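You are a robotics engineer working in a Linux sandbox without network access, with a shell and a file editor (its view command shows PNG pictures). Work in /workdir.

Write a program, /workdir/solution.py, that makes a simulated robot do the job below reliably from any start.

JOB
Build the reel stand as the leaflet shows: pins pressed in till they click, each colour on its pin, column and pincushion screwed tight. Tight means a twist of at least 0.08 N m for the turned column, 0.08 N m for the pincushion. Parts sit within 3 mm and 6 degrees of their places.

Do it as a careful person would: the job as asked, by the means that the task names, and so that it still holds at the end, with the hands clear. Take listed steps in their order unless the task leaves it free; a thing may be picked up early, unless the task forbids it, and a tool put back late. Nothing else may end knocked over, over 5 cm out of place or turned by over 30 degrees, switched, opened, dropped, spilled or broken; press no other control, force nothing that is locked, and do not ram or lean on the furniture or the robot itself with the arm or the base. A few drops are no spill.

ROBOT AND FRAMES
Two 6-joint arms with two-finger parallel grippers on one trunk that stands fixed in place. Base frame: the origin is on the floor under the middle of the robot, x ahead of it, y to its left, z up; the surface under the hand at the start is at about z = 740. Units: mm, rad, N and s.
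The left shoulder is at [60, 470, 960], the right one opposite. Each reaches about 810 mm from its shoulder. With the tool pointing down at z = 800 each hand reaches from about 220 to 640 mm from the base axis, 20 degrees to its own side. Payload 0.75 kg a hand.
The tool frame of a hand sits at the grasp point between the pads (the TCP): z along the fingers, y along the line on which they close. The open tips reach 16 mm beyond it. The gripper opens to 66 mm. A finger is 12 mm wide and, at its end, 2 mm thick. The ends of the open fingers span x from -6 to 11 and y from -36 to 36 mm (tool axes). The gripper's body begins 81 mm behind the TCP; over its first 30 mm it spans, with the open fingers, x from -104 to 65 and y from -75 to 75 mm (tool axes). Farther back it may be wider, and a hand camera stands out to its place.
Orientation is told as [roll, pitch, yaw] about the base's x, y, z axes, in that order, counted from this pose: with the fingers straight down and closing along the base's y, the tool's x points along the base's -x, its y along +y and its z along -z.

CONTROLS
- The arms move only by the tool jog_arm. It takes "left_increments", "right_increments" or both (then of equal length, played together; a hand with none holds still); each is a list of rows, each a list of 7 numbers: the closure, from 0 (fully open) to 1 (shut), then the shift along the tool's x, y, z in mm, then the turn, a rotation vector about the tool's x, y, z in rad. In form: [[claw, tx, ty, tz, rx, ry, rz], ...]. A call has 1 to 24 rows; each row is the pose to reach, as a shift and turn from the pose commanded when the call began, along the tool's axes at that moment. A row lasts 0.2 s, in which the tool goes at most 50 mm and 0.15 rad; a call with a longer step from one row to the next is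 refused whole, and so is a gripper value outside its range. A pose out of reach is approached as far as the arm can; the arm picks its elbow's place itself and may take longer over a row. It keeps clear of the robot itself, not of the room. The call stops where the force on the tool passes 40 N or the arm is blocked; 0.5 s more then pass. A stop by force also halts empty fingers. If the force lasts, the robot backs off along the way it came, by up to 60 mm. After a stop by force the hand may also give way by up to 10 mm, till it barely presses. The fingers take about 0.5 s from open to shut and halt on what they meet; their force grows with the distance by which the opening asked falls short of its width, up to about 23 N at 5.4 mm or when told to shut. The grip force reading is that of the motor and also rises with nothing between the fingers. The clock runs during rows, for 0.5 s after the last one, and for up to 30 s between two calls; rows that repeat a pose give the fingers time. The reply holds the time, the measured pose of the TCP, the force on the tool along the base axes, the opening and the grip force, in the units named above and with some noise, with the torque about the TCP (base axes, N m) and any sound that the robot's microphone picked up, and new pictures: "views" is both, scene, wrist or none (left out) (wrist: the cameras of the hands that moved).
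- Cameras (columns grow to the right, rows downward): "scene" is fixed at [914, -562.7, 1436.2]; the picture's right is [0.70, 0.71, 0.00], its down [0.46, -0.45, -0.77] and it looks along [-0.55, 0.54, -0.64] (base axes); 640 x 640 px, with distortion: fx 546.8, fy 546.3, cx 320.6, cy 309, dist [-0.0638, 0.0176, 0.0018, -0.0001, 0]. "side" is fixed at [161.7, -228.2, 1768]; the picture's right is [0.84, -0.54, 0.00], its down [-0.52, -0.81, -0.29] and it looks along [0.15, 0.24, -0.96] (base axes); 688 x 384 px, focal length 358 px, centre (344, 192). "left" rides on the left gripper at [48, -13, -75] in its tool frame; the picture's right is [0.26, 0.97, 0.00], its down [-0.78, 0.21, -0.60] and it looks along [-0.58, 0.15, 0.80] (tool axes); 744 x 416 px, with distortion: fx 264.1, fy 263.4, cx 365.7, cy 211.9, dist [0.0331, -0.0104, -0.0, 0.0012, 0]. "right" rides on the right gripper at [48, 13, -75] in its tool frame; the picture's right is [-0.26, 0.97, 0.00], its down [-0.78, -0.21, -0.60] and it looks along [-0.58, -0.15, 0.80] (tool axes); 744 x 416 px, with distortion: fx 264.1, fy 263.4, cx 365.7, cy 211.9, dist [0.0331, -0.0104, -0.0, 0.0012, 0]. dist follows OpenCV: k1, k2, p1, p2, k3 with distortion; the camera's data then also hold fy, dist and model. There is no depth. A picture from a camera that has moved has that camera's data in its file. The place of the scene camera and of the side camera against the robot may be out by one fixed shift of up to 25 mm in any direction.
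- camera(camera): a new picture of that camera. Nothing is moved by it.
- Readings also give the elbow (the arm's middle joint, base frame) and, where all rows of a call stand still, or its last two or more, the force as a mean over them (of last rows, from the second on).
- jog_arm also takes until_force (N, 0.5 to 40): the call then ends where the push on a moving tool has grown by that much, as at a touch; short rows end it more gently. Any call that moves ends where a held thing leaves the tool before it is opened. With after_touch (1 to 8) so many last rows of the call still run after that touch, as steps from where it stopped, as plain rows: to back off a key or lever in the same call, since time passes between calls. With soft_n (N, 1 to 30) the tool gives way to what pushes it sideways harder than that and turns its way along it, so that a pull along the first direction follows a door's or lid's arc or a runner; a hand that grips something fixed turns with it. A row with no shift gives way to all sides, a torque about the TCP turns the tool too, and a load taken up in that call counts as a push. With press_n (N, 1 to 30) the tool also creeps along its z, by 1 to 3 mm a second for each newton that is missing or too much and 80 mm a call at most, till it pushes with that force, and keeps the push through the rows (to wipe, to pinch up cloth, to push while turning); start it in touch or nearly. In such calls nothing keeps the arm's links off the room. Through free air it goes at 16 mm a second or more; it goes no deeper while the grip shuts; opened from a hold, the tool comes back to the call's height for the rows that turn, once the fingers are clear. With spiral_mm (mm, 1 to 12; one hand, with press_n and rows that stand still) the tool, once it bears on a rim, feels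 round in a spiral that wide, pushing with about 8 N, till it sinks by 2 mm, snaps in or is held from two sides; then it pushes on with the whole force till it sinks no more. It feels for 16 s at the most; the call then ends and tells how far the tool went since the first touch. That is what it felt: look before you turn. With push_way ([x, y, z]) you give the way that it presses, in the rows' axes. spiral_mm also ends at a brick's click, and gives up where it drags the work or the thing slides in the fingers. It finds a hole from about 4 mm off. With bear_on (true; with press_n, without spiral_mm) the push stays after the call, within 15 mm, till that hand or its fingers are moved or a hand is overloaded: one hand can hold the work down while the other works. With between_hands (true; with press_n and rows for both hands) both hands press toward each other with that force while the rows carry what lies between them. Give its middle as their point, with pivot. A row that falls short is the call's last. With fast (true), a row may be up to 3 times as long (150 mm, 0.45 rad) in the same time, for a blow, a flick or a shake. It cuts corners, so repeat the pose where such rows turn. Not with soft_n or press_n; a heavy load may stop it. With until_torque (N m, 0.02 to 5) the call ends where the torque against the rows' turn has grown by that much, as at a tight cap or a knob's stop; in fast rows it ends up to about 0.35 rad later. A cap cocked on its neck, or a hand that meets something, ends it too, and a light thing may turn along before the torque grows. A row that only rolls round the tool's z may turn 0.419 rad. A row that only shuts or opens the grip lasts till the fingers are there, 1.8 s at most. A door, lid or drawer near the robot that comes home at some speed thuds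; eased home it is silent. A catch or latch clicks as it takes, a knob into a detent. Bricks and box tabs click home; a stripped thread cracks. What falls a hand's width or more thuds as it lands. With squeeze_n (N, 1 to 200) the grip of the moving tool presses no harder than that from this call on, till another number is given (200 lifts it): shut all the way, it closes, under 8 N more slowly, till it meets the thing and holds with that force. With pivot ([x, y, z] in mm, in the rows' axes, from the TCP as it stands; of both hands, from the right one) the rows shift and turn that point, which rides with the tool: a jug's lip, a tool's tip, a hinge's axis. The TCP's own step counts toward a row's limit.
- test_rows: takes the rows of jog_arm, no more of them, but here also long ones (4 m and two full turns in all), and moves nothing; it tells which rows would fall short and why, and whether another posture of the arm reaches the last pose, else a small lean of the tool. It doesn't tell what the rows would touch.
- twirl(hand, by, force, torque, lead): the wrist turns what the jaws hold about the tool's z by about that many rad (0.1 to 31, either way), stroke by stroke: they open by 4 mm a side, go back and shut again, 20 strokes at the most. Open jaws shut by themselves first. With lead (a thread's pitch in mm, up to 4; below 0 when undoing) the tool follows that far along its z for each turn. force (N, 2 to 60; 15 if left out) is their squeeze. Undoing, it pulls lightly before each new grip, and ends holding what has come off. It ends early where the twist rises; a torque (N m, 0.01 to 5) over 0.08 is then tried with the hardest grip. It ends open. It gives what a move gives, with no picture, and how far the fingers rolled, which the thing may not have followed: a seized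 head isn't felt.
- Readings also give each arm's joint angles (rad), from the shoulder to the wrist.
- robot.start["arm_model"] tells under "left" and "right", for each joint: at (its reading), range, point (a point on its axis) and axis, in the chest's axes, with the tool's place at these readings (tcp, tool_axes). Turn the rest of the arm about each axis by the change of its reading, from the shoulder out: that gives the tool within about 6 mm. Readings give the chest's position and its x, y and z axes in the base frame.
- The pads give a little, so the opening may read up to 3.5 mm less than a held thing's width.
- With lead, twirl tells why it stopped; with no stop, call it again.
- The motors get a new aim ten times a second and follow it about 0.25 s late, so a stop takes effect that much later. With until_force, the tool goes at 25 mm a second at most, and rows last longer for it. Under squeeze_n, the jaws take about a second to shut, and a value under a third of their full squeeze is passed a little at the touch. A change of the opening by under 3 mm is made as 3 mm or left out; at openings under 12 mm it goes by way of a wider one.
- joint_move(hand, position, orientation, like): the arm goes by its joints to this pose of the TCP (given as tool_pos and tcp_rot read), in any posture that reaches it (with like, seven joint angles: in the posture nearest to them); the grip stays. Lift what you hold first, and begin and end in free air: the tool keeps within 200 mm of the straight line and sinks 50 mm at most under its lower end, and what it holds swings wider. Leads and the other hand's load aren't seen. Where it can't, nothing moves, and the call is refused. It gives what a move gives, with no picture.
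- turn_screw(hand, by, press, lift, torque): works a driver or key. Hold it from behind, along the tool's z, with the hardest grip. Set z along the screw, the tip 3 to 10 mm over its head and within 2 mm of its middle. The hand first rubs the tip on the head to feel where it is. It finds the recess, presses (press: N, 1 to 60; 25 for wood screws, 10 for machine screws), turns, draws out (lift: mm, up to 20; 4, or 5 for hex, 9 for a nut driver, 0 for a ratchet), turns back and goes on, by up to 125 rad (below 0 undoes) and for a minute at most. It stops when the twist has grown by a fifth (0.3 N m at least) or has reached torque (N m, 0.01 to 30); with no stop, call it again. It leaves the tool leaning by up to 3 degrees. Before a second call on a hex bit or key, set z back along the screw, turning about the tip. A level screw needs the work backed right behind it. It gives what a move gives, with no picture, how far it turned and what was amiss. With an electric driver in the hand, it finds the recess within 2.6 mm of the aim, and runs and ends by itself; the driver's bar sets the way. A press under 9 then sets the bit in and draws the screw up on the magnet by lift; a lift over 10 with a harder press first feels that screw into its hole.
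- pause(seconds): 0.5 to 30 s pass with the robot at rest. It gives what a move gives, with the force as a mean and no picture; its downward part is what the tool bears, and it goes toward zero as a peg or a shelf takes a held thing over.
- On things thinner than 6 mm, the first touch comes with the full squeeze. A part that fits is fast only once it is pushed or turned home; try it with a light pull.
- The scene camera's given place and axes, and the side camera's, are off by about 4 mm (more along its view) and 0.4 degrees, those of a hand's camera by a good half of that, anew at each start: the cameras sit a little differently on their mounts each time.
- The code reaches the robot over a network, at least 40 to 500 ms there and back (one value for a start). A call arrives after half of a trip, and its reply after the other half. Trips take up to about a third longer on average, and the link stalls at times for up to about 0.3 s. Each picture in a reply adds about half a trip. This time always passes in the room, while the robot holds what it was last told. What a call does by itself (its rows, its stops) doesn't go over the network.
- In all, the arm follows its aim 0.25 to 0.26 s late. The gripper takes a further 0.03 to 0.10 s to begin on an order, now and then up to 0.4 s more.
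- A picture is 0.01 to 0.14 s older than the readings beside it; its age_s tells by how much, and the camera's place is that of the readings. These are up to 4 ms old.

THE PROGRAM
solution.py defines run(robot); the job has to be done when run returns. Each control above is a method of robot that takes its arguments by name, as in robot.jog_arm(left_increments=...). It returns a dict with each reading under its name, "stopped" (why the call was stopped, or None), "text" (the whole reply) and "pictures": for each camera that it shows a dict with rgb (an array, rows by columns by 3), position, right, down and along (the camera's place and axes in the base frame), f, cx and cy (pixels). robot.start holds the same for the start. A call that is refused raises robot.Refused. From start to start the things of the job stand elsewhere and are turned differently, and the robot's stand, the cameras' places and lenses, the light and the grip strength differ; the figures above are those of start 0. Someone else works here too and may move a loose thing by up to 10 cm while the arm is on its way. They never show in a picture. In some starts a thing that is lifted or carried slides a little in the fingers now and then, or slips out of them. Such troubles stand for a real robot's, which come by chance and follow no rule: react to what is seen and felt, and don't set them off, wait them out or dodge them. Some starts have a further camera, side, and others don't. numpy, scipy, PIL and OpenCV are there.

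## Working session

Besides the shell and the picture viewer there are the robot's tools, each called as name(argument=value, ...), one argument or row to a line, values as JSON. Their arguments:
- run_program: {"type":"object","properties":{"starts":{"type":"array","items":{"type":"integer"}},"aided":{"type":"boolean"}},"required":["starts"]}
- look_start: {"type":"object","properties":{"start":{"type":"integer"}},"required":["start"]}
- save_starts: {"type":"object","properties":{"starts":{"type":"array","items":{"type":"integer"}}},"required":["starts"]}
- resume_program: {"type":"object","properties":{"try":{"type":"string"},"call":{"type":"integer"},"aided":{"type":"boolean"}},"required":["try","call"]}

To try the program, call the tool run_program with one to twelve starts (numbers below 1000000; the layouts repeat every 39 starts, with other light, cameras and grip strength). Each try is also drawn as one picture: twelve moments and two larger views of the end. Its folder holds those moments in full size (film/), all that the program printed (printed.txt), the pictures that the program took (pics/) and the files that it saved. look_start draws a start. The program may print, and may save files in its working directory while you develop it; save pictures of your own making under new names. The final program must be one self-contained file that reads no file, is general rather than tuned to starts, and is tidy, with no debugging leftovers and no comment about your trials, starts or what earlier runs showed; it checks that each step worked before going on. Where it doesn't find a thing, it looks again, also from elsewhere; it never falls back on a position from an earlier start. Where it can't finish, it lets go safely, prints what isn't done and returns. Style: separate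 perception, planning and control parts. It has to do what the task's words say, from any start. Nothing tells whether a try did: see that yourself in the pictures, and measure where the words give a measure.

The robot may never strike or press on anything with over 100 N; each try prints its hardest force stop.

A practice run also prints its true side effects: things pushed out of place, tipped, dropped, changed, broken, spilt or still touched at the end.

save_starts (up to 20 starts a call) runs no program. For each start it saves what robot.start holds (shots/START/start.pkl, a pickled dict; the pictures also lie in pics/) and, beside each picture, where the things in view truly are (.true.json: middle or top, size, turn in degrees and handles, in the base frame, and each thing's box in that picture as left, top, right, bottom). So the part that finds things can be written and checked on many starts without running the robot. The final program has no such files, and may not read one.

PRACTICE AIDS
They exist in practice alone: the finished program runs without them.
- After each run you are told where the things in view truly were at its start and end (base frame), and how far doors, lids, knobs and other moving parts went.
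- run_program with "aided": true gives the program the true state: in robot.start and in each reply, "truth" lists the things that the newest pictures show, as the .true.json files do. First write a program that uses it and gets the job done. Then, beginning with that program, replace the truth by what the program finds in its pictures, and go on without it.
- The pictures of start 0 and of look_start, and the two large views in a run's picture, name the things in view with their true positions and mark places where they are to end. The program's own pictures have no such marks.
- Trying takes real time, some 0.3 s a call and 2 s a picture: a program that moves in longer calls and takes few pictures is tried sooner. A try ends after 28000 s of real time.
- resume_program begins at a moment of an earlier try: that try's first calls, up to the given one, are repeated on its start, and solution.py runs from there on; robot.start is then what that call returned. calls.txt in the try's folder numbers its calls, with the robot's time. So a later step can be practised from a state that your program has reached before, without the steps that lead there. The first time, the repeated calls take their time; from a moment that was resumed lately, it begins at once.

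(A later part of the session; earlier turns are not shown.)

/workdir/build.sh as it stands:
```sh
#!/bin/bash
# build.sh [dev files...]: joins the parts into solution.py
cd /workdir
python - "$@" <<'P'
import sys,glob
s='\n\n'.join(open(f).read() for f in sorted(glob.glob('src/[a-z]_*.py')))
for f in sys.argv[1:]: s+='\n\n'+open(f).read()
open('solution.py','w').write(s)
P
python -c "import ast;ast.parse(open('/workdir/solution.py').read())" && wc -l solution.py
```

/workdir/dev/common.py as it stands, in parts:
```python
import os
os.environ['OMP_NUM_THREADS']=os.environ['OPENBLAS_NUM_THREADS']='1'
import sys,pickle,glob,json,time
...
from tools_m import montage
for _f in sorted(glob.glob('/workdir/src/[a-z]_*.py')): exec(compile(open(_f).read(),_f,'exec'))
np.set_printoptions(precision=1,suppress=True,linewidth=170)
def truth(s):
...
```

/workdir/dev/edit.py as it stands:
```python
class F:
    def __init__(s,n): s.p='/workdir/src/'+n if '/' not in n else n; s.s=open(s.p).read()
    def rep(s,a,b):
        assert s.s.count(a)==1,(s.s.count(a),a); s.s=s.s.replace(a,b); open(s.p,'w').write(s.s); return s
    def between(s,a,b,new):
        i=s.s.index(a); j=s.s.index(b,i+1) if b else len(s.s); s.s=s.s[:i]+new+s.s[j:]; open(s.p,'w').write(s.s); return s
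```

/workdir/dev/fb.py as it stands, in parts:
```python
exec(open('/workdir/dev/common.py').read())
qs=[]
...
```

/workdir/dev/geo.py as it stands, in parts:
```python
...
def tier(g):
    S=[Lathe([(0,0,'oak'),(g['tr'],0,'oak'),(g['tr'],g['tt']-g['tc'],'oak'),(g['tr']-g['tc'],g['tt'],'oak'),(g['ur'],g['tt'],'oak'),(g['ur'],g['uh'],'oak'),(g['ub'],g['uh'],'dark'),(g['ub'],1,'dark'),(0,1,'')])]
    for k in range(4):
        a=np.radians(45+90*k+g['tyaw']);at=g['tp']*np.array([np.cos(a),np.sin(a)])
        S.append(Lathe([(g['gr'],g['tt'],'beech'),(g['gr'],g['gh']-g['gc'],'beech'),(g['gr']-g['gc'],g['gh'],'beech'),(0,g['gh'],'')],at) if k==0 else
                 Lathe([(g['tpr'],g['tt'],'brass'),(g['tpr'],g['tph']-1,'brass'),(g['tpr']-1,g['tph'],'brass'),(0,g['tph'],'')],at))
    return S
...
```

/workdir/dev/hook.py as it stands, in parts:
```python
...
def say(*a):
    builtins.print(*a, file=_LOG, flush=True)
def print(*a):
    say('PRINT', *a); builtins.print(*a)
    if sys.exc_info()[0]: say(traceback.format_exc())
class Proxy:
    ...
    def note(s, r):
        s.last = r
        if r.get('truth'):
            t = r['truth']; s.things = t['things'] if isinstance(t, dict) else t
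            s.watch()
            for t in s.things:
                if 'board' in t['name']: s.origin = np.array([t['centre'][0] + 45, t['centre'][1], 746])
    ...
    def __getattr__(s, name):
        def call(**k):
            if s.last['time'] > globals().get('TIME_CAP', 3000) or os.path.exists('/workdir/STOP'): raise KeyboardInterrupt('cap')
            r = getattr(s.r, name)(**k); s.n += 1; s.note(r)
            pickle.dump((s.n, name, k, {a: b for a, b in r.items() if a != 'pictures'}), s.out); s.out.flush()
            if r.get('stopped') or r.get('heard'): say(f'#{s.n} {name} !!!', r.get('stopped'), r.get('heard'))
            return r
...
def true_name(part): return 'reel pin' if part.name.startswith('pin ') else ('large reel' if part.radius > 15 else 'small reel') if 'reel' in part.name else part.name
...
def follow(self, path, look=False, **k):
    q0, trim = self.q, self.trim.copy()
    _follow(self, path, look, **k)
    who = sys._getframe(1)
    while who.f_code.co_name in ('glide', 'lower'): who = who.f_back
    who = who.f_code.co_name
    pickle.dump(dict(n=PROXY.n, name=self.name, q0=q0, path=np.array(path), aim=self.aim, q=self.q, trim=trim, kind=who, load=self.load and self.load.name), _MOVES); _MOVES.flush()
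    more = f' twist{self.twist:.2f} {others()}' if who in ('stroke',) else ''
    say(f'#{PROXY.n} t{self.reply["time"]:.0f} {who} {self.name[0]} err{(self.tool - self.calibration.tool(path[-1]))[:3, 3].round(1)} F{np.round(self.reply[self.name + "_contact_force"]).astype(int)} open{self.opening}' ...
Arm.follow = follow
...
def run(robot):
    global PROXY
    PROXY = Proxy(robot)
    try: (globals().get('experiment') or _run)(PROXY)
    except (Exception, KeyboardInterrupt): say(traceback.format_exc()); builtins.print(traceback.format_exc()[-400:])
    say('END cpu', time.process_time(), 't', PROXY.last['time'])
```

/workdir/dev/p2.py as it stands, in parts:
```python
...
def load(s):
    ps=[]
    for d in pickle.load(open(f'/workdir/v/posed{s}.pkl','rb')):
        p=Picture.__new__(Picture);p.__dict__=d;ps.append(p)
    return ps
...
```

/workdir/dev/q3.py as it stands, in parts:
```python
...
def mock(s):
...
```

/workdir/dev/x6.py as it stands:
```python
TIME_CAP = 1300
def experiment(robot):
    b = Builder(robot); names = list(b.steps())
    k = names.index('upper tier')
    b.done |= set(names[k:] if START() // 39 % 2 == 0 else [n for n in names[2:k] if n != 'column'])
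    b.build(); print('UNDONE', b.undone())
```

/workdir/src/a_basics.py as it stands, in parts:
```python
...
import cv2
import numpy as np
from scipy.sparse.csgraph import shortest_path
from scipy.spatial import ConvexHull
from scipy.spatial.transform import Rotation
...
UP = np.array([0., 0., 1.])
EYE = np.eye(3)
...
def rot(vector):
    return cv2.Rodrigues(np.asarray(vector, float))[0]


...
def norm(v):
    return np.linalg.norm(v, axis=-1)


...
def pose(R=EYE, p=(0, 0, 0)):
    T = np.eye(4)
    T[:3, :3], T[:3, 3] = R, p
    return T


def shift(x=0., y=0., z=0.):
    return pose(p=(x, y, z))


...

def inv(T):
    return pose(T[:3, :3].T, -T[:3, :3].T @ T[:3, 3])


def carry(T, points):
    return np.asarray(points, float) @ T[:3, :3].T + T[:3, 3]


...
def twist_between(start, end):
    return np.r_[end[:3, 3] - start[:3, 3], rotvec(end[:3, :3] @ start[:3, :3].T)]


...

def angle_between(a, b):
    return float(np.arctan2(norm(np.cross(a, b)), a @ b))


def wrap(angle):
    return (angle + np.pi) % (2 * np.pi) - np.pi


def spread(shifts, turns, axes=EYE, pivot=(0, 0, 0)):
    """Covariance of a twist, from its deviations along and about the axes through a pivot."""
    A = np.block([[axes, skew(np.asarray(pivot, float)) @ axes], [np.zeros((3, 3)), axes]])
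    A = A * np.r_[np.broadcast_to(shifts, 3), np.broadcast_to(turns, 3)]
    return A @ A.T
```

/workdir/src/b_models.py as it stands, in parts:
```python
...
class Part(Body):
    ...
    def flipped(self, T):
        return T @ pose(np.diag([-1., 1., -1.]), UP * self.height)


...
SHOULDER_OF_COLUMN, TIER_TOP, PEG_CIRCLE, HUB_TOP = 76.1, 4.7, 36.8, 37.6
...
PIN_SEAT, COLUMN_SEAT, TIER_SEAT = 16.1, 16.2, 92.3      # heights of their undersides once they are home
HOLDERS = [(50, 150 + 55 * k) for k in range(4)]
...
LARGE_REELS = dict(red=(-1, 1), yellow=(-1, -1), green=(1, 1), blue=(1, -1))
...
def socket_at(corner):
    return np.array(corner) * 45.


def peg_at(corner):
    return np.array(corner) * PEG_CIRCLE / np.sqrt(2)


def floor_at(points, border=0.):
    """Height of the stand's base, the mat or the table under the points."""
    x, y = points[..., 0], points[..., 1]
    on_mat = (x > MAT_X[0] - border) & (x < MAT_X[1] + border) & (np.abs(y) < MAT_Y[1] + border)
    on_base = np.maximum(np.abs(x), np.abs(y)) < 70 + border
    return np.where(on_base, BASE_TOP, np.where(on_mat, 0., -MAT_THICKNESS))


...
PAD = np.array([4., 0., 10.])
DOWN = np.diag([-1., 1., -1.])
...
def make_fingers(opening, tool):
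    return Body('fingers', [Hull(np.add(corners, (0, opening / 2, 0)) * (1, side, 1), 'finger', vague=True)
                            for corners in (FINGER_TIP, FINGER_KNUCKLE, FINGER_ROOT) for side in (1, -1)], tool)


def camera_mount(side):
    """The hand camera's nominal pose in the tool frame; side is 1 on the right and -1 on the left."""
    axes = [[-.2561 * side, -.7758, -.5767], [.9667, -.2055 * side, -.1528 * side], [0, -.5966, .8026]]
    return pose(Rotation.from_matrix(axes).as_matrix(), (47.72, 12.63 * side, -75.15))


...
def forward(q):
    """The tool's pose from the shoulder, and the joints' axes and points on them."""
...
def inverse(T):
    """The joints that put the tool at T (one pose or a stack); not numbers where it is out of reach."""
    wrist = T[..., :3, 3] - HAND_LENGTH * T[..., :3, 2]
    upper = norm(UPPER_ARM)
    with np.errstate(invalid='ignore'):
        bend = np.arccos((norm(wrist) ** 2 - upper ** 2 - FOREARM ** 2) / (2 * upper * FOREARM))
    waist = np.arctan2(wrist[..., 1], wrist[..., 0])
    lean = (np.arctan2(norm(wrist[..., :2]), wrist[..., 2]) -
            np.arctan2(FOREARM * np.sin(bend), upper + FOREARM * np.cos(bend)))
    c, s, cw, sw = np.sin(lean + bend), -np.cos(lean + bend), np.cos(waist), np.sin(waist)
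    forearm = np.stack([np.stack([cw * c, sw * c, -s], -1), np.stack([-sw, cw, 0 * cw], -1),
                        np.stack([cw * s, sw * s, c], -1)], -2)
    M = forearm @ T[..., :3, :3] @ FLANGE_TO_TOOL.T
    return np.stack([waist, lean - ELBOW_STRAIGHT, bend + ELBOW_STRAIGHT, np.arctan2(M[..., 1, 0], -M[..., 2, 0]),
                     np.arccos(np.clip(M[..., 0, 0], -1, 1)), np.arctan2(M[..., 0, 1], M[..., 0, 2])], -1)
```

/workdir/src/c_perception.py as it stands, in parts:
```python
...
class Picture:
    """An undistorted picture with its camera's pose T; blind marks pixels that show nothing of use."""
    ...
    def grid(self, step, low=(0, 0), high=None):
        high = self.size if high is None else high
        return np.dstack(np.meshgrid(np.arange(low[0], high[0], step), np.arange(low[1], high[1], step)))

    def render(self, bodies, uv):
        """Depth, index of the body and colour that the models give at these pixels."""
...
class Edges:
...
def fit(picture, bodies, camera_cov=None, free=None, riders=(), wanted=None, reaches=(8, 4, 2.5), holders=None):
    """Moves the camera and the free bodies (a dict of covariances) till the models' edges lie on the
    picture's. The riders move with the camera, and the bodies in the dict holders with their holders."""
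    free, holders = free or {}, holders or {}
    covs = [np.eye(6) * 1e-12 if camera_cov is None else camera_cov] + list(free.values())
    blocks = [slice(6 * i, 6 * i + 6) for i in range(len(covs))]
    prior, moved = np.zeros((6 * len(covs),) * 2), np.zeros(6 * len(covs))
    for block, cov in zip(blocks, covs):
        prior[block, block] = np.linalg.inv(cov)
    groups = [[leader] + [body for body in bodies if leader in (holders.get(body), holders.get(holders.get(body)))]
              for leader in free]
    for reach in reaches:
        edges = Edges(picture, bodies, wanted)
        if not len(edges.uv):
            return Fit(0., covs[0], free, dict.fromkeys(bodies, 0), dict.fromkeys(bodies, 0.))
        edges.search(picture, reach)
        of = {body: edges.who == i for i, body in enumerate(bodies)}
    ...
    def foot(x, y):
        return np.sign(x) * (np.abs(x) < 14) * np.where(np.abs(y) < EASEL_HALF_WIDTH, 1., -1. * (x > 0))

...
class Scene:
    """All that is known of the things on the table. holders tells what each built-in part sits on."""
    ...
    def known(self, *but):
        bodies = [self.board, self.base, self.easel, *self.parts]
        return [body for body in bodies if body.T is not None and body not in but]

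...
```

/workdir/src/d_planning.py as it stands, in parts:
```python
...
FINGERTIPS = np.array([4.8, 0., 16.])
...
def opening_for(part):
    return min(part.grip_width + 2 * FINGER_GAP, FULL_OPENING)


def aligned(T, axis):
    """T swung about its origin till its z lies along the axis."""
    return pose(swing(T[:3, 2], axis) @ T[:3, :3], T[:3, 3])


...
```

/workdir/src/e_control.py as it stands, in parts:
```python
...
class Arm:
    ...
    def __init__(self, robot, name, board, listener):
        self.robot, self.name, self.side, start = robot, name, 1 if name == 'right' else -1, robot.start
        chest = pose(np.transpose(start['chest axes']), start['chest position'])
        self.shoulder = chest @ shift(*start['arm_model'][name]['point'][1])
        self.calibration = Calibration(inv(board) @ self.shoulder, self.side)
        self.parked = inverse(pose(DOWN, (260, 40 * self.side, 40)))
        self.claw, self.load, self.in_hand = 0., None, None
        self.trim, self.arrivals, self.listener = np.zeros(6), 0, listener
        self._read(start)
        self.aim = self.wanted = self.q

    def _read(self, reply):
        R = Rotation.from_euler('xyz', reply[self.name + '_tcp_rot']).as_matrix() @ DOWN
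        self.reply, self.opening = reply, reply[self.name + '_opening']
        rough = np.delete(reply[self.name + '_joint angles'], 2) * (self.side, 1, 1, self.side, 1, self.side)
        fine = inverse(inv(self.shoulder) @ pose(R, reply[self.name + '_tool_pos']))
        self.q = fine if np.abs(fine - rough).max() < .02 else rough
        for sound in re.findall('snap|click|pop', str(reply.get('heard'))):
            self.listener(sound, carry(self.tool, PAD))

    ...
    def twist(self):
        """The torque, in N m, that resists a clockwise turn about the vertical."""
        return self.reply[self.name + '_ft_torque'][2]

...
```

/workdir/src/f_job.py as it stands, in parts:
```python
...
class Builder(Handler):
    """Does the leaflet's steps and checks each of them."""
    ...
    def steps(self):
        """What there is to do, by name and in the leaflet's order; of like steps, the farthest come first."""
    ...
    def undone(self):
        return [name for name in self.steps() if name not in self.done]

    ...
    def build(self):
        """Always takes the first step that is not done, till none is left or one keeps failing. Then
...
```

```bash
cd /workdir && rm -rf runs/018_* && python - <<'E'
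exec(open('/workdir/dev/edit.py').read())
F('/workdir/dev/hook.py').rep("        s.last = r\n","        if 'time' in r: s.last = r\n")
E
cat > dev/mock.py <<'E'
"""Offline mock robot: python dev/mock.py LAYOUT [events]; events like slip:pin1 move:column pop skip:a:b"""
import os,sys
os.environ['OMP_NUM_THREADS']=os.environ['OPENBLAS_NUM_THREADS']='1'
import glob,json,pickle
S=int(sys.argv[1]); EV=sys.argv[2:]
os.makedirs(f'/tmp/mock/m_start{S}',exist_ok=True); os.chdir(f'/tmp/mock/m_start{S}'); os.system('rm -rf *')
for _f in sorted(glob.glob('/workdir/src/[a-z]_*.py'))+['/workdir/dev/hook.py']: exec(compile(open(_f).read(),_f,'exec'))
TIME_CAP=1e9
class Robot:
    class Refused(Exception): pass
    def __init__(s):
        st=pickle.load(open(f'/workdir/shots/{S%39}/start.pkl','rb')); th={}
        for f in glob.glob(f'/workdir/shots/{S%39}/pics/*.true.json'):
            for t in json.load(open(f))['things']: th[(t['name'],tuple(t['centre']))]=t
        th=list(th.values()); b=[t for t in th if 'board' in t['name']][0]; s.b=b['centre']; s.O=np.array([b['centre'][0]+45,b['centre'][1],746.])
        s.sc=Scene(); s.sc.easel.T=shift(220,0,0); s.st=st; s.t=0; s.heard=None; s.latched=set(); s.thread={}; s.twist=0; s.ev=list(EV)
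        for p in s.sc.parts:
            t=[t for t in th if true_name(p) in t['name']][0]; th.remove(t); c=t['centre']-s.O
            R=rot(UP*np.radians(t['yaw']+90))@(rot((0,np.pi/2,0)) if t['tilt']>45 else EYE)
            p.T=pose(R,c-R@UP*p.height/2)
            if t['tilt']<45: p.T[2,3]=0 if p.T[2,3]>-3 else -6
        s.A={}
        for h,side in (('left',-1),('right',1)):
            sh=pose(np.transpose(st['chest axes']),st['chest position'])@shift(*st['arm_model'][h]['point'][1])
            q=np.delete(st[h+'_joint angles'],2)*(side,1,1,side,1,side)
            s.A[h]=dict(sh=shift(*-s.O)@sh,q=q,aim=q,way=np.zeros(6),side=side,open=66.,load=None,pressed=0)
        s.start={**st,**s.reply(['left','right','scene'])}
    def tool(s,a): return a['sh']@forward(a['q'])[0]
    def shot(s,name):
        d={k:v for k,v in s.st['pictures'][name].items() if k not in('dist','fy')}; bodies=s.sc.known()
        if name!='scene':
            a=s.A[name]; T=shift(*s.O)@s.tool(a)@camera_mount(a['side']); bodies.append(make_fingers(a['open']+(1.2 if a['load'] else 0),s.tool(a)))
            d.update(right=T[:3,0],down=T[:3,1],along=T[:3,2],position=T[:3,3])
        P=Picture(d); P.T=shift(*-s.O)@P.T; uv=P.grid(1).astype(float)
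        c=P.render(bodies,uv[::2,::2]+.5)[2].astype(np.float32); c=cv2.resize(c,tuple(P.size),interpolation=cv2.INTER_LINEAR)
        m=np.abs(cv2.Laplacian(c,-1)).max(2)>6; c[m]=P.render(bodies,uv[m])[2]
        d['rgb']=np.clip(cv2.GaussianBlur(c,(0,0),.8),0,255).astype(np.uint8); return d
    def reply(s,views=(),stopped=None):
        r=dict(time=s.t,stopped=stopped,heard=s.heard,pictures={v:s.shot(v) for v in views}); s.heard=None
        for h,a in s.A.items():
            T=shift(*s.O)@s.tool(a); sd=a['side']
            r.update({h+'_tool_pos':T[:3,3],h+'_tcp_rot':Rotation.from_matrix(T[:3,:3]@DOWN).as_euler('xyz'),h+'_opening':round(a['open'],1),h+'_contact_force':np.zeros(3),
                      h+'_ft_torque':[0,0,s.twist],h+'_joint angles':np.insert(a['q']*(sd,1,1,sd,1,sd),2,0)})
        r['truth']=[dict(name=true_name(p),centre=p.middle+s.O,tilt=round(np.degrees(np.arccos(np.clip(p.T[2,2],-1,1)))),yaw=np.degrees(np.arctan2(p.T[1,0],p.T[0,0]))-90) for p in s.sc.parts]+[dict(name='board',centre=s.b,yaw=-90,tilt=0)]
        return r
    def seats(s,p):
        if p.slim: return [(np.array(at,float),0,12) for at in HOLDERS]+[(socket_at(c),PIN_SEAT+(0 if p in s.latched else 1.5),24.7) for c in LARGE_REELS.values()]
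        sc=s.sc
        if p is sc.column: return [(np.zeros(2),COLUMN_SEAT+s.thread.get(p,4),27.8)]
        if p is sc.tier: return [(np.zeros(2),TIER_SEAT,139.2)]
        if p is sc.cushion: return [(np.zeros(2),TIER_SEAT+HUB_TOP+s.thread.get(p,4),139.2)]
        if p.radius>15: return [(socket_at(c),24.7,73.1) for c in LARGE_REELS.values()]
        return [(carry(sc.tier.T,[*peg_at(c),0])[:2],sc.tier.T[2,3]+4.7,sc.tier.T[2,3]+(17.1 if p.shiny else 25.3)) for c in LARGE_REELS.values()]
    def support(s,p):
        sk=carry(p.T,p.skin); low=sk[:,2].min(); foot=(p.T if p.T[2,2]>0 else p.flipped(p.T))[:3,3]
        for at,seat,top in s.seats(p):
            d=norm(foot[:2]-at)
            if abs(p.T[2,2])>.9 and d<7: return (foot[2],seat,at) if d<1.3 or getattr(p,'inside',0) else (foot[2],top,None)
        return low,float(floor_at(p.middle)),None
    def drop(s,p):
        low,z,at=s.support(p); p.inside=0
        if abs(p.T[2,2])>.9:
            if p.T[2,2]<0 and p.two_way: p.T=p.flipped(p.T)
            p.T=aligned(p.T,UP*np.sign(p.T[2,2])); p.T[2,3]=z+(p.T[2,2]<0)*p.height
            if at is not None: p.T[:2,3]=at
        else: p.T=shift(z=z-low)@p.T
    def event(s,name):
        if name in s.ev: s.ev.remove(name); say('EVENT',name); return True
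    def step(s,h,aim,claw):
        a=s.A[h]; d=aim-a['aim']; a['way']=np.where(np.abs(d)>1e-6,np.sign(d),a['way']); a['aim']=aim; reach=norm(forward(aim)[0][:2,3])/1000
        before=s.tool(a); free=aim+[0,.042*reach,.006,0,.002,0]; fr=np.array([.004,.024*reach,.004,.001,.002,.003])
        a['free']=np.clip(a.get('free',free),free-fr,free+fr); a['q']=a['free']; T=s.tool(a); p=a['load']; pen=0; s.twist=0
        if p in s.thread:
            turn=-twist_between(before,T)[5]/2/np.pi; s.thread[p]=max(s.thread[p]-turn,0); s.twist=.3*(s.thread[p]==0); p.inside=1; s.drop(p)
        elif p:
            old=p.T; p.T=T@a['held']; low,z,at=s.support(p); pen=z-low
            p.inside=at is not None and low<[t for q,_,t in s.seats(p) if np.allclose(q,at)][0]
            if pen>0 and at is not None and p in (s.sc.column,s.sc.cushion): s.thread[p]=4.
            if p.inside and p.radius>15 and p.two_way and s.event('pop'): s.heard='pop'; s.latched={q for q in s.latched if norm(q.T[:2,3]-at)>5}
            if low>50 and not p.inside and s.event('slip:'+p.name.replace(' ','')):
                R=rot(UP*.6)@rot((0,np.pi/2,0)) if p.can_lie else EYE; p.T=pose(R,[-110,-100*a['side'],30]); s.drop(p); a['load']=None; a['open']=0; return 'the held thing left the tool'
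        elif claw==1:
            tip=carry(T,FINGERTIPS)
            for q in s.sc.pins:
                top=carry(q.T,UP*57)
                if norm((tip-top)[:2])<3 and tip[2]<top[2]:
                    pen=top[2]-tip[2]
                    if pen>8 and q not in s.latched: s.latched.add(q); s.heard='snap'; s.drop(q)
        if pen>0:
            a['q']=inverse(inv(a['sh'])@shift(z=pen)@T); T=s.tool(a)
            if p: p.T=T@a['held']
        want=66*(1-claw)
        if p and want>a['open']+1: a['load']=None; s.drop(p)
        if not a['load']:
            for q in s.sc.parts if want<a['open'] else []:
                loc=inv(T)@q.T; g=carry(loc,UP*q.grip_height); g2=carry(loc,UP*(q.height-q.grip_height))
                if min(norm(g-PAD),norm(g2-PAD) if q.two_way else 99)<9 and want<q.grip_width<a['open']+1:
                    a['load'],a['held']=q,shift(y=-g[1])@loc; want=q.grip_width-1.2; q.inside=s.support(q)[2] is not None
            a['open']=want
    def jog_arm(s,views='none',squeeze_n=None,**k):
        (key,rows),=k.items(); h=key.split('_')[0]; a=s.A[h]; T0=forward(a['aim'])[0]; last=np.zeros(6); stopped=None
        assert len(rows)<=24
        for r in rows:
            r=np.array(r); T=T0@pose(rot(r[4:]),r[1:4]); tw=twist_between(forward(a['aim'])[0],T)
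            if norm(tw[:3])>50 or norm(tw[3:])>.15 or not 0<=r[0]<=1 or not np.isfinite(r).all(): raise s.Refused('step too long')
            aim=inverse(T); s.t+=.2
            if not np.isfinite(aim).all(): stopped='out of reach'
            else: stopped=s.step(h,aim,r[0])
            if stopped: a['aim']=a['q']; break
        for p in s.sc.parts:
            if 50<norm(p.middle-s.tool(a)[:3,3])<110 and a['open']<66 and abs(a['open']-opening_for(p))<.2 and not a['load'] and s.event('move:'+p.name.replace(' ','')): p.T=shift(-40 if p.T[0,3]>-60 else 50,-60*np.sign(p.T[1,3]),0)@p.T; s.drop(p)
        s.t+=1; return s.reply([h] if views=='wrist' else [],stopped)
    def joint_move(s,hand,position,orientation):
        a=s.A[hand]; s.step(hand,inverse(inv(a['sh'])@pose(Rotation.from_euler('xyz',orientation).as_matrix()@DOWN,position-s.O)),1. if a['load'] else 1-a['open']/66); return s.reply()
    def camera(s,camera): return dict(pictures={camera:s.shot(camera)})
R=Robot()
def experiment(robot):
    b=Builder(robot); names=list(b.steps())
    for e in EV:
        if e.startswith('skip:'): i,j=map(int,e.split(':')[1:]); b.done|=set(names[i:j])
    b.build(); print('UNDONE',b.undone(),'events left',R.ev)
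run(R)
builtins.print({p.name:p.T[:3,3].round().tolist() for p in R.sc.parts})
E
(timeout 560 python dev/mock.py 0 skip:3:6 skip:7:21 > /tmp/m1.txt 2>&1 &  timeout 560 python dev/mock.py 38 skip:2:6 skip:7:12 > /tmp/m2.txt 2>&1; wait); tail -5 /tmp/m1.txt /tmp/m2.txt | cut -c1-400; for s in 0 38; do grep -E "^=====|^PRINT|^END|REFIT|sink" /tmp/mock/m_start$s/dev.log | cut -c1-100 | tail -30; done
```

```text
========== finding the stand t0 cpu1
========== finding the parts t0 cpu2
========== pin for the blue reel t33 cpu29
PRINT pin for the blue reel: the fingers missed the pin 3
========== pin for the blue reel t46 cpu33
PRINT pin for the blue reel: the fingers missed the pin 4
========== pin for the blue reel t69 cpu35
PRINT pin for the blue reel: no grip brings the pin 1 to its place
========== pin for the blue reel t145 cpu38
PRINT pin for the blue reel: no grip brings the pin 1 to its place
========== pin for the blue reel t163 cpu38
PRINT pin for the blue reel: no grip brings the pin 1 to its place
========== pin for the blue reel t203 cpu41
PRINT pin for the blue reel: no grip brings the pin 1 to its place
========== pin for the blue reel t218 cpu42
PRINT pin for the blue reel: no grip brings the pin 1 to its place
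========== pin for the blue reel t258 cpu44
PRINT pin for the blue reel: no grip brings the pin 1 to its place
========== taking the hands away t273 cpu45
PRINT UNDONE ['pin for the blue reel', 'column'] events left ['skip:3:6', 'skip:7:21']
END cpu 44.91187578 t 272.599999999995
========== finding the stand t0 cpu1
========== finding the parts t0 cpu2
========== column t31 cpu29
PRINT column: the column cannot be put there as it is held
========== column t43 cpu32
PRINT column: SVD did not converge
========== column t52 cpu33
PRINT column: the column is nowhere to be seen
========== column t134 cpu37
PRINT column: no grip brings the column to its place
========== column t146 cpu39
PRINT column: the column is nowhere to be seen
========== column t185 cpu42
PRINT column: no grip brings the column to its place
========== column t196 cpu44
PRINT column: the column is nowhere to be seen
========== column t235 cpu48
PRINT column: no grip brings the column to its place
========== taking the hands away t246 cpu49
PRINT UNDONE ['column', 'upper tier', 'turn of the bare tier', 'orange reel', 'purple reel', 'pink r
END cpu 49.35247697 t 246.19999999999618tail: option used in invalid context -- 5
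```

```bash
cd /workdir && cat /tmp/m1.txt | tail -n 2 | cut -c1-600; grep -v "^  " /tmp/mock/m_start0/dev.log | sed -n 1,30p | cut -c1-150
```

```text
UNDONE ['pin for the blue reel', 'column'] events left ['skip:3:6', 'skip:7:21']
{'pin 1': [50.0, 315.0, 0.0], 'pin 2': [50.0, 260.0, 0.0], 'pin 3': [50.0, 205.0, 0.0], 'pin 4': [50.0, 150.0, 0.0], 'upper tier': [-167.0, -364.0, 0.0], 'pincushion': [-149.0, 69.0, 0.0], 'column': [55.0, -140.0, 0.0], 'red reel': [-184.0, 251.0, 0.0], 'yellow reel': [-192.0, 392.0, 0.0], 'green reel': [-98.0, 265.0, 0.0], 'blue reel': [14.0, 355.0, 0.0], 'pink reel': [-187.0, -244.0, 0.0], 'purple reel': [-55.0, -255.0, 0.0], 'orange reel': [-169.0, -139.0, 0.0], 'thimble': [13.0, -169.0, 0.0]}
CHECKPOINT 0000 call 0
========== finding the stand t0 cpu1
CHECKPOINT 0003 call 3
========== finding the parts t0 cpu2
#5 t5 travel l err[-0.  0. -0.] F[0 0 0] open66.0
#5 see l q0.97 n560 tool[-0.2  0.2 -1. ] base[ 0.  -0.1]
#6 t7 travel l err[-0.   0.  -0.1] F[0 0 0] open66.0
#6 see l q0.98 n534 tool[ 0.1 -0.1 -0. ] base[ 0. -0.]
#7 t11 travel l err[-0.   0.  -0.1] F[0 0 0] open66.0
#7 see l q0.94 n267 tool[-0.1 -0.1 -0.3] base[-0.1  0.1]
#8 t14 travel l err[-0.  0. -0.] F[0 0 0] open66.0
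#8 see l q0.95 n238 tool[-0.2  0.2 -0.1] base[-0.1  0.1]
#9 t18 travel l err[-0.  0.  0.] F[0 0 0] open66.0
#10 t21 travel r err[-0. -0. -0.] F[0 0 0] open66.0
#10 see r q0.97 n631 tool[-0.2 -0.3 -0.9] base[-0.  0.]
#11 t24 travel r err[-0.  -0.  -0.1] F[0 0 0] open66.0
#11 see r q0.94 n479 tool[-0.   0.3 -0.1] base[ 0.  -0.1]
#12 t29 travel r err[-0. -0. -0.] F[0 0 0] open66.0
#12 see r q0.61 n71 tool[ 0.  -0.5  0.7] base[ 0.  -0.1]
#13 t33 travel r err[-0.  -0.  -0.1] F[0 0 0] open66.0
#13 see r q0.77 n72 tool[0.1 0.5 0.1] base[ 0.  -0.1]
>> find pin 1 [ 50.  315.   28.5] err[0. 0. 0.] tilt 0/0 yaw 0/-90 0.0s
>> find pin 2 [ 50.  260.   28.5] err[0. 0. 0.] tilt 0/0 yaw 0/-90 0.0s
>> find pin 3 [ 50.  205.   28.5] err[0. 0. 0.] tilt 0/0 yaw 0/-90 0.0s
>> find pin 4 [ 50.  150.   28.5] err[0. 0. 0.] tilt 0/0 yaw 0/-90 0.0s
search upper tier 0.67
>> find upper tier [-167.02 -363.93   18.75] err[-0.   0.1 -0.1] tilt 0/0 yaw 86/-4 1.7s
search pincushion 0.70
>> find pincushion [-148.92   68.88   19.97] err[ 0.1 -0.1 -0. ] tilt 0/0 yaw -0/-267 1.5s
search column 0.60
```

```bash
cd /workdir && grep -v "^  " /tmp/mock/m_start0/dev.log | awk '/== pin for/{on=1} on' | sed -n 1,22p | cut -c1-150;  grep -v "^  " /tmp/mock/m_start38/dev.log | awk '/== column/{on=1} on' | sed -n 1,22p | cut -c1-190
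```

```text
========== pin for the blue reel t33 cpu29
>> plan pin 1 cost 4.7 left pitch 20 to [-44.95  44.98  16.09] 0.8s
>> plan pin 2 cost 4.6 left pitch 20 to [-44.95  44.98  16.09] 0.7s
>> plan pin 3 cost 4.6 left pitch 20 to [-44.95  44.98  16.09] 0.7s
>> plan pin 4 cost 4.6 left pitch 20 to [-44.95  44.98  16.09] 0.7s
>> plan pin 3 cost 4.6 left pitch 20 to [-44.95  44.98  16.09] 0.7s
#14 t36 travel r err[-0. -0.  0.] F[0 0 0] open66.0
#15 t41 travel l err[-0.  0. -0.] F[0 0 0] open20.0
#15 see l q1.00 n291 tool[ 0.3 -0.6  0.2] base[-0.1  0. ]
support pin 3 0.8
#16 t44 approach l err[-0.   0.  -0.1] F[0 0 0] open20.0
#16 see l q1.00 n211 tool[-0.  0. -0.] base[-0.1  0.1]
support pin 3 0.8
#17 jog_arm !!! None snap
PRINT pin for the blue reel: the fingers missed the pin 3
Traceback (most recent call last):
Trouble: the fingers missed the pin 3

CHECKPOINT 0017 call 17
========== pin for the blue reel t46 cpu33
#19 t50 retreat l err[-0.   0.  -0.1] F[0 0 0] open14.0
#21 t53 travel l err[-0.   0.  -0.1] F[0 0 0] open66.0
========== column t31 cpu29
>> plan column cost 3.9 right pitch 20 to [ 0.   -0.22 16.19] 0.7s
#14 t35 travel r err[-0. -0. -0.] F[0 0 0] open38.5
#14 see r q1.00 n296 tool[0.3 0.3 0.1] base[ 0. -0.]
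settle column 0.93
#14 see r q1.00 n390 tool[-0.1  0.   0. ] base[0. 0.] | column q0.99 n166 d[-0.  0.  0.] [-0.  0.  0.] z-0.1 err[ 0.1  0.  -0.1] tilt 0/0 yaw 0/-90
#15 t38 approach r err[-0.  -0.  -0.1] F[0 0 0] open38.5
#15 see r q1.00 n281 tool[-0.   0.  -0.1] base[0. 0.] | column q1.00 n231 d[-0.  -0.   0.1] [ 0. -0. -0.] z-0.0 err[ 0.  0. -0.] tilt 0/0 yaw 0/-90
#16 see r q0.83 n198 tool[0. 0. 0.] base[0. 0.] | column q0.77 n144 d[0.1 0.  0. ] [ 0. -0. -0.] z-0.0 err[ 0.1  0.  -0. ] tilt 0/0 yaw 0/-90
#17 t41 pick r err[-0.  -0.  -0.3] F[0 0 0] open23.3
#18 t43 pick r err[ 0.  -0.1 -0.2] F[0 0 0] open23.3
#18 see r q0.82 n138 tool[-0. -0. -0.] base[0. 0.] | held err[ 0.1  0.  -0. ] tilt 0/0 yaw -0/-90
>> plan_put cost inf pitch nan arc 15 0.0s
PRINT column: the column cannot be put there as it is held
Traceback (most recent call last):
Trouble: the column cannot be put there as it is held

CHECKPOINT 0018 call 18
========== column t43 cpu32
#19 t46 retreat r err[ 0.1 -0.1 -0.1] F[0 0 0] open23.3
>> plan_put cost 0.2 pitch 20 arc 0 0.0s
>> plan_put cost 0.2 pitch 20 arc 0 0.0s
```

```bash
cd /workdir && python - <<'E'
exec(open('/workdir/dev/edit.py').read())
F('a_basics.py').rep("""def inv(T):
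    return pose(T[:3, :3].T, -T[:3, :3].T @ T[:3, 3])


""","").rep("import numpy as np\n","import numpy as np\nfrom numpy.linalg import inv\n").between("def angle_between","def spread","")
for n in ('c_perception.py',):
    f=F(n); f.s=f.s.replace('np.linalg.inv(','inv('); open(f.p,'w').write(f.s)
F('/workdir/dev/mock.py').rep("elif claw==1:","elif claw==1 and a['open']==0:")
F('/workdir/dev/common.py').rep("np.set_printoptions","def angle_between(a,b): return float(np.arctan2(norm(np.cross(a,b)),a@b))\ndef wrap(a): return (a+np.pi)%(2*np.pi)-np.pi\nnp.set_printoptions")
E
cat > dev/mb.sh <<'E'
for s in "$@"; do echo "# $s"; grep -E "^=====|^PRINT|^END|REFIT|EVENT|Error" /tmp/mock/m_start$s/dev.log | cut -c1-110 | sed 's/==========/=/' | tr '\n' ';'; echo; done
E
chmod +x dev/mb.sh
(timeout 570 python dev/mock.py 0 skip:4:6 skip:9:21 pop > /tmp/m1.txt 2>&1 &  timeout 570 python dev/mock.py 38 skip:2:6 skip:7:12 > /tmp/m2.txt 2>&1; wait); for f in /tmp/m1.txt /tmp/m2.txt; do tail -n 2 $f | cut -c1-600; done; dev/mb.sh 0 38
```

```text
UNDONE ['pin for the blue reel', 'pin for the green reel', 'pin for the red reel', 'column', 'blue reel', 'green reel'] events left ['skip:4:6', 'skip:9:21', 'pop']
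{'pin 1': [50.0, 315.0, 0.0], 'pin 2': [50.0, 260.0, 0.0], 'pin 3': [45.0, -45.0, 18.0], 'pin 4': [50.0, 150.0, 0.0], 'upper tier': [-167.0, -364.0, 0.0], 'pincushion': [-149.0, 69.0, 0.0], 'column': [55.0, -140.0, 0.0], 'red reel': [-184.0, 251.0, 0.0], 'yellow reel': [-192.0, 392.0, 0.0], 'green reel': [-98.0, 265.0, 0.0], 'blue reel': [14.0, 355.0, 0.0], 'pink reel': [-187.0, -244.0, 0.0], 'purple reel': [-55.0, -255.0, 0.0], 'orange reel': [-169.0, -139.0, 0.0], 'thimble': [13.0, -169.0, 0.0]}
UNDONE [] events left ['skip:2:6', 'skip:7:12']
{'pin 1': [50.0, 315.0, 0.0], 'pin 2': [50.0, 260.0, 0.0], 'pin 3': [50.0, 205.0, 0.0], 'pin 4': [50.0, 150.0, 0.0], 'upper tier': [0.0, 0.0, 92.0], 'pincushion': [0.0, 0.0, 130.0], 'column': [0.0, 0.0, 16.0], 'red reel': [-55.0, 299.0, 0.0], 'yellow reel': [-99.0, -111.0, 0.0], 'green reel': [4.0, 176.0, 0.0], 'blue reel': [-213.0, 259.0, 0.0], 'pink reel': [-26.0, 26.0, 97.0], 'purple reel': [-26.0, -26.0, 97.0], 'orange reel': [26.0, -26.0, 97.0], 'thimble': [26.0, 26.0, 97.0]}
# 0
= finding the stand t0 cpu1;= finding the parts t0 cpu1;= pin for the blue reel t33 cpu26;REFIT track_load pin 3 d[ 0.  -0.   1.4] [-0. -0.  0.] err[ 0.  0. -0.] tilt 0/0 yaw -15/-105;PRINT pin for the blue reel: the pin did not click;= pin for the blue reel t125 cpu36;PRINT pin for the blue reel: the pin did not click;= pin for the blue reel t144 cpu37;PRINT pin for the blue reel: the pin did not click;= pin for the blue reel t163 cpu37;PRINT pin for the blue reel: the pin did not click;= pin for the blue reel t182 cpu38;PRINT pin for the blue reel: the pin did not click;= pin for the blue reel t201 cpu38;PRINT pin for the blue reel: the pin did not click;= pin for the blue reel t220 cpu39;PRINT pin for the blue reel: the pin did not click;= pin for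 the blue reel t239 cpu40;PRINT pin for the blue reel: the pin did not click;= taking the hands away t258 cpu40;PRINT UNDONE ['pin for the blue reel', 'pin for the green reel', 'pin for the red reel', 'column', 'blue reel';END cpu 40.161291936 t 267.5999999999965;
# 38
= finding the stand t0 cpu1;= finding the parts t0 cpu1;= column t31 cpu25;= upper tier t311 cpu36;= turn of the bare tier t356 cpu40;= orange reel t356 cpu40;= purple reel t389 cpu44;= pink reel t421 cpu48;= thimble t453 cpu51;= turn of the loaded tier t502 cpu55;= pincushion t502 cpu55;= check of the whole t783 cpu65;= taking the hands away t805 cpu67;PRINT UNDONE [] events left ['skip:2:6', 'skip:7:12'];END cpu 66.554355179 t 809.0000000000312;
```

```bash
cd /workdir && python - <<'E'
exec(open('/workdir/dev/edit.py').read())
F('/workdir/dev/mock.py').rep("if norm((tip-top)[:2])<3 and tip[2]<top[2]:","if norm((tip-top)[:2])<12 and tip[2]<top[2]:").rep("pen>8 and","pen>6 and")
E
(timeout 570 python dev/mock.py 0 skip:4:6 skip:9:21 pop move:bluereel slip:greenreel slip:pin3 > /tmp/m1.txt 2>&1 &  timeout 570 python dev/mock.py 4 skip:2:6 skip:7:12 slip:column slip:uppertier move:pinkreel slip:thimble slip:pincushion > /tmp/m2.txt 2>&1; wait); for f in /tmp/m1.txt /tmp/m2.txt; do tail -n 2 $f | cut -c1-600; done; dev/mb.sh 0 4
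```

```text
UNDONE [] events left ['skip:4:6', 'skip:9:21']
{'pin 1': [-45.0, 45.0, 16.0], 'pin 2': [45.0, 45.0, 16.0], 'pin 3': [-110.0, 100.0, 3.0], 'pin 4': [45.0, -45.0, 16.0], 'upper tier': [-167.0, -364.0, 0.0], 'pincushion': [-149.0, 69.0, 0.0], 'column': [0.0, 0.0, 16.0], 'red reel': [-184.0, 251.0, 0.0], 'yellow reel': [-192.0, 392.0, 0.0], 'green reel': [45.0, 45.0, 25.0], 'blue reel': [45.0, -45.0, 25.0], 'pink reel': [-187.0, -244.0, 0.0], 'purple reel': [-55.0, -255.0, 0.0], 'orange reel': [-169.0, -139.0, 0.0], 'thimble': [13.0, -169.0, 0.0]}
UNDONE [] events left ['skip:2:6', 'skip:7:12']
{'pin 1': [50.0, 315.0, 0.0], 'pin 2': [50.0, 260.0, 0.0], 'pin 3': [50.0, 205.0, 0.0], 'pin 4': [50.0, 150.0, 0.0], 'upper tier': [0.0, 0.0, 92.0], 'pincushion': [0.0, 0.0, 130.0], 'column': [0.0, 0.0, 16.0], 'red reel': [-139.0, 234.0, 0.0], 'yellow reel': [-220.0, 215.0, 0.0], 'green reel': [-194.0, -50.0, 0.0], 'blue reel': [-163.0, 295.0, 0.0], 'pink reel': [-26.0, 26.0, 97.0], 'purple reel': [-26.0, -26.0, 97.0], 'orange reel': [26.0, -26.0, 97.0], 'thimble': [26.0, 26.0, 97.0]}
# 0
= finding the stand t0 cpu1;= finding the parts t0 cpu1;= pin for the blue reel t33 cpu25;EVENT slip:pin3;PRINT pin for the blue reel: the left arm was stopped: the held thing left the tool;= pin for the blue reel t50 cpu30;REFIT track_load pin 4 d[ 0.  -0.   1.4] [-0. -0.  0.] err[ 0.  0. -0.] tilt 0/0 yaw -15/-105;= pin for the green reel t149 cpu40;= pin for the red reel t214 cpu45;= column t277 cpu53;= blue reel t536 cpu66;EVENT move:bluereel;PRINT blue reel: the blue reel is not where it was;= blue reel t548 cpu70;EVENT pop;= pin for the blue reel t627 cpu82;= green reel t642 cpu82;EVENT slip:greenreel;PRINT green reel: the left arm was stopped: the held thing left the tool;= green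 reel t665 cpu85;= taking the hands away t719 cpu90;PRINT UNDONE [] events left ['skip:4:6', 'skip:9:21'];END cpu 90.44590393 t 724.2000000000174;
# 4
= finding the stand t0 cpu1;= finding the parts t0 cpu1;= column t32 cpu25;EVENT slip:column;PRINT column: the right arm was stopped: the held thing left the tool;= column t45 cpu28;PRINT column: the column is not where it was;= column t60 cpu31;PRINT column: the column is not where it was;= column t76 cpu35;PRINT column: no grip brings the column to its place;= column t89 cpu37;= upper tier t460 cpu71;EVENT slip:uppertier;PRINT upper tier: the right arm was stopped: the held thing left the tool;= upper tier t479 cpu74;= turn of the bare tier t540 cpu82;= orange reel t540 cpu82;EVENT move:pinkreel;= purple reel t578 cpu86;= pink reel t615 cpu89;PRINT pink reel: the pink reel is not where it was;= pink reel t619 cpu90;= thimble t662 cpu95;EVENT slip:thimble;PRINT thimble: the right arm was stopped: the held thing left the tool;= thimble t678 cpu99;= turn of the loaded tier t805 cpu111;= pincushion t805 cpu111;EVENT slip:pincushion;PRINT pincushion: the right arm was stopped: the held thing left the tool;= pincushion t826 cpu113;= check of the whole t1136 cpu125;= taking the hands away t1149 cpu126;PRINT UNDONE [] events left ['skip:2:6', 'skip:7:12'];END cpu 125.837563286 t 1154.6000000000804;
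```

```bash
cd /workdir && grep -v "^  " /tmp/mock/m_start4/dev.log | awk '/EVENT slip:column/{on=1} on' | grep -E "search|find|settle|plan|PRINT|sink" | sed -n 1,32p | cut -c1-150
```

```text
PRINT column: the right arm was stopped: the held thing left the tool
search column 0.39
>> find column [-81.44 -49.09  13.89] err[-22.2  16.2 -15. ] tilt 90/90 yaw -112/-56 1.0s
>> plan column cost 12.2 right pitch -5 to [-183.49 -143.49   13.9 ] 1.3s
settle column 0.10
PRINT column: the column is not where it was
search column 0.40
>> find column [ -96.13 -107.66   13.95] err[-36.9 -42.4 -15. ] tilt 90/90 yaw 40/-56 0.8s
>> plan column cost 11.2 right pitch 5 to [ -96.51 -143.49   13.9 ] 1.3s
settle column 0.21
PRINT column: the column is not where it was
search column 0.54
>> find column [-48.15 -58.11  14.1 ] err[ 11.1   7.2 -14.8] tilt 90/90 yaw -159/-56 1.2s
>> plan column cost inf  0.2s
PRINT column: no grip brings the column to its place
search column 0.56
>> find column [-53.35 -63.35  14.11] err[  5.9   1.9 -14.8] tilt 93/90 yaw -157/-56 1.1s
>> plan column cost 13.7 right pitch -8 to [-183.49 -143.49   13.9 ] 1.3s
settle column 0.86
>> plan column cost 11.0 right pitch 0 to [-183.49 -143.49   13.9 ] 1.3s
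settle column 0.93
>> plan_put cost 0.0 pitch 0 arc 0 0.0s
#50 t125 sink r err[0.1 0.1 0.1] F[0 0 0] open23.3
#51 t127 sink r err[0.2 0.2 3. ] F[0 0 0] open23.3
>> sink column miss[ 0.1   0.1  -0.07] entry 0.0 0.0s
>> plan column cost 9.0 right pitch -25 to [ -20. -300.    0.] 1.0s
settle column 0.95
>> plan_put cost 1.8 pitch 65 arc 0 0.0s
#62 t155 sink r err[0.  0.  0.1] F[0 0 0] open23.3
#63 t157 sink r err[0.  0.  3.1] F[0 0 0] open23.3
>> sink column miss[-0.13  0.03  0.09] entry 0.0 0.0s
>> plan column cost 4.1 right pitch 20 to [-0.07 -0.1  16.18] 0.8s
```

```bash
cd /workdir && ./build.sh dev/hook.py dev/x6.py
```

```text
2359 solution.py
```

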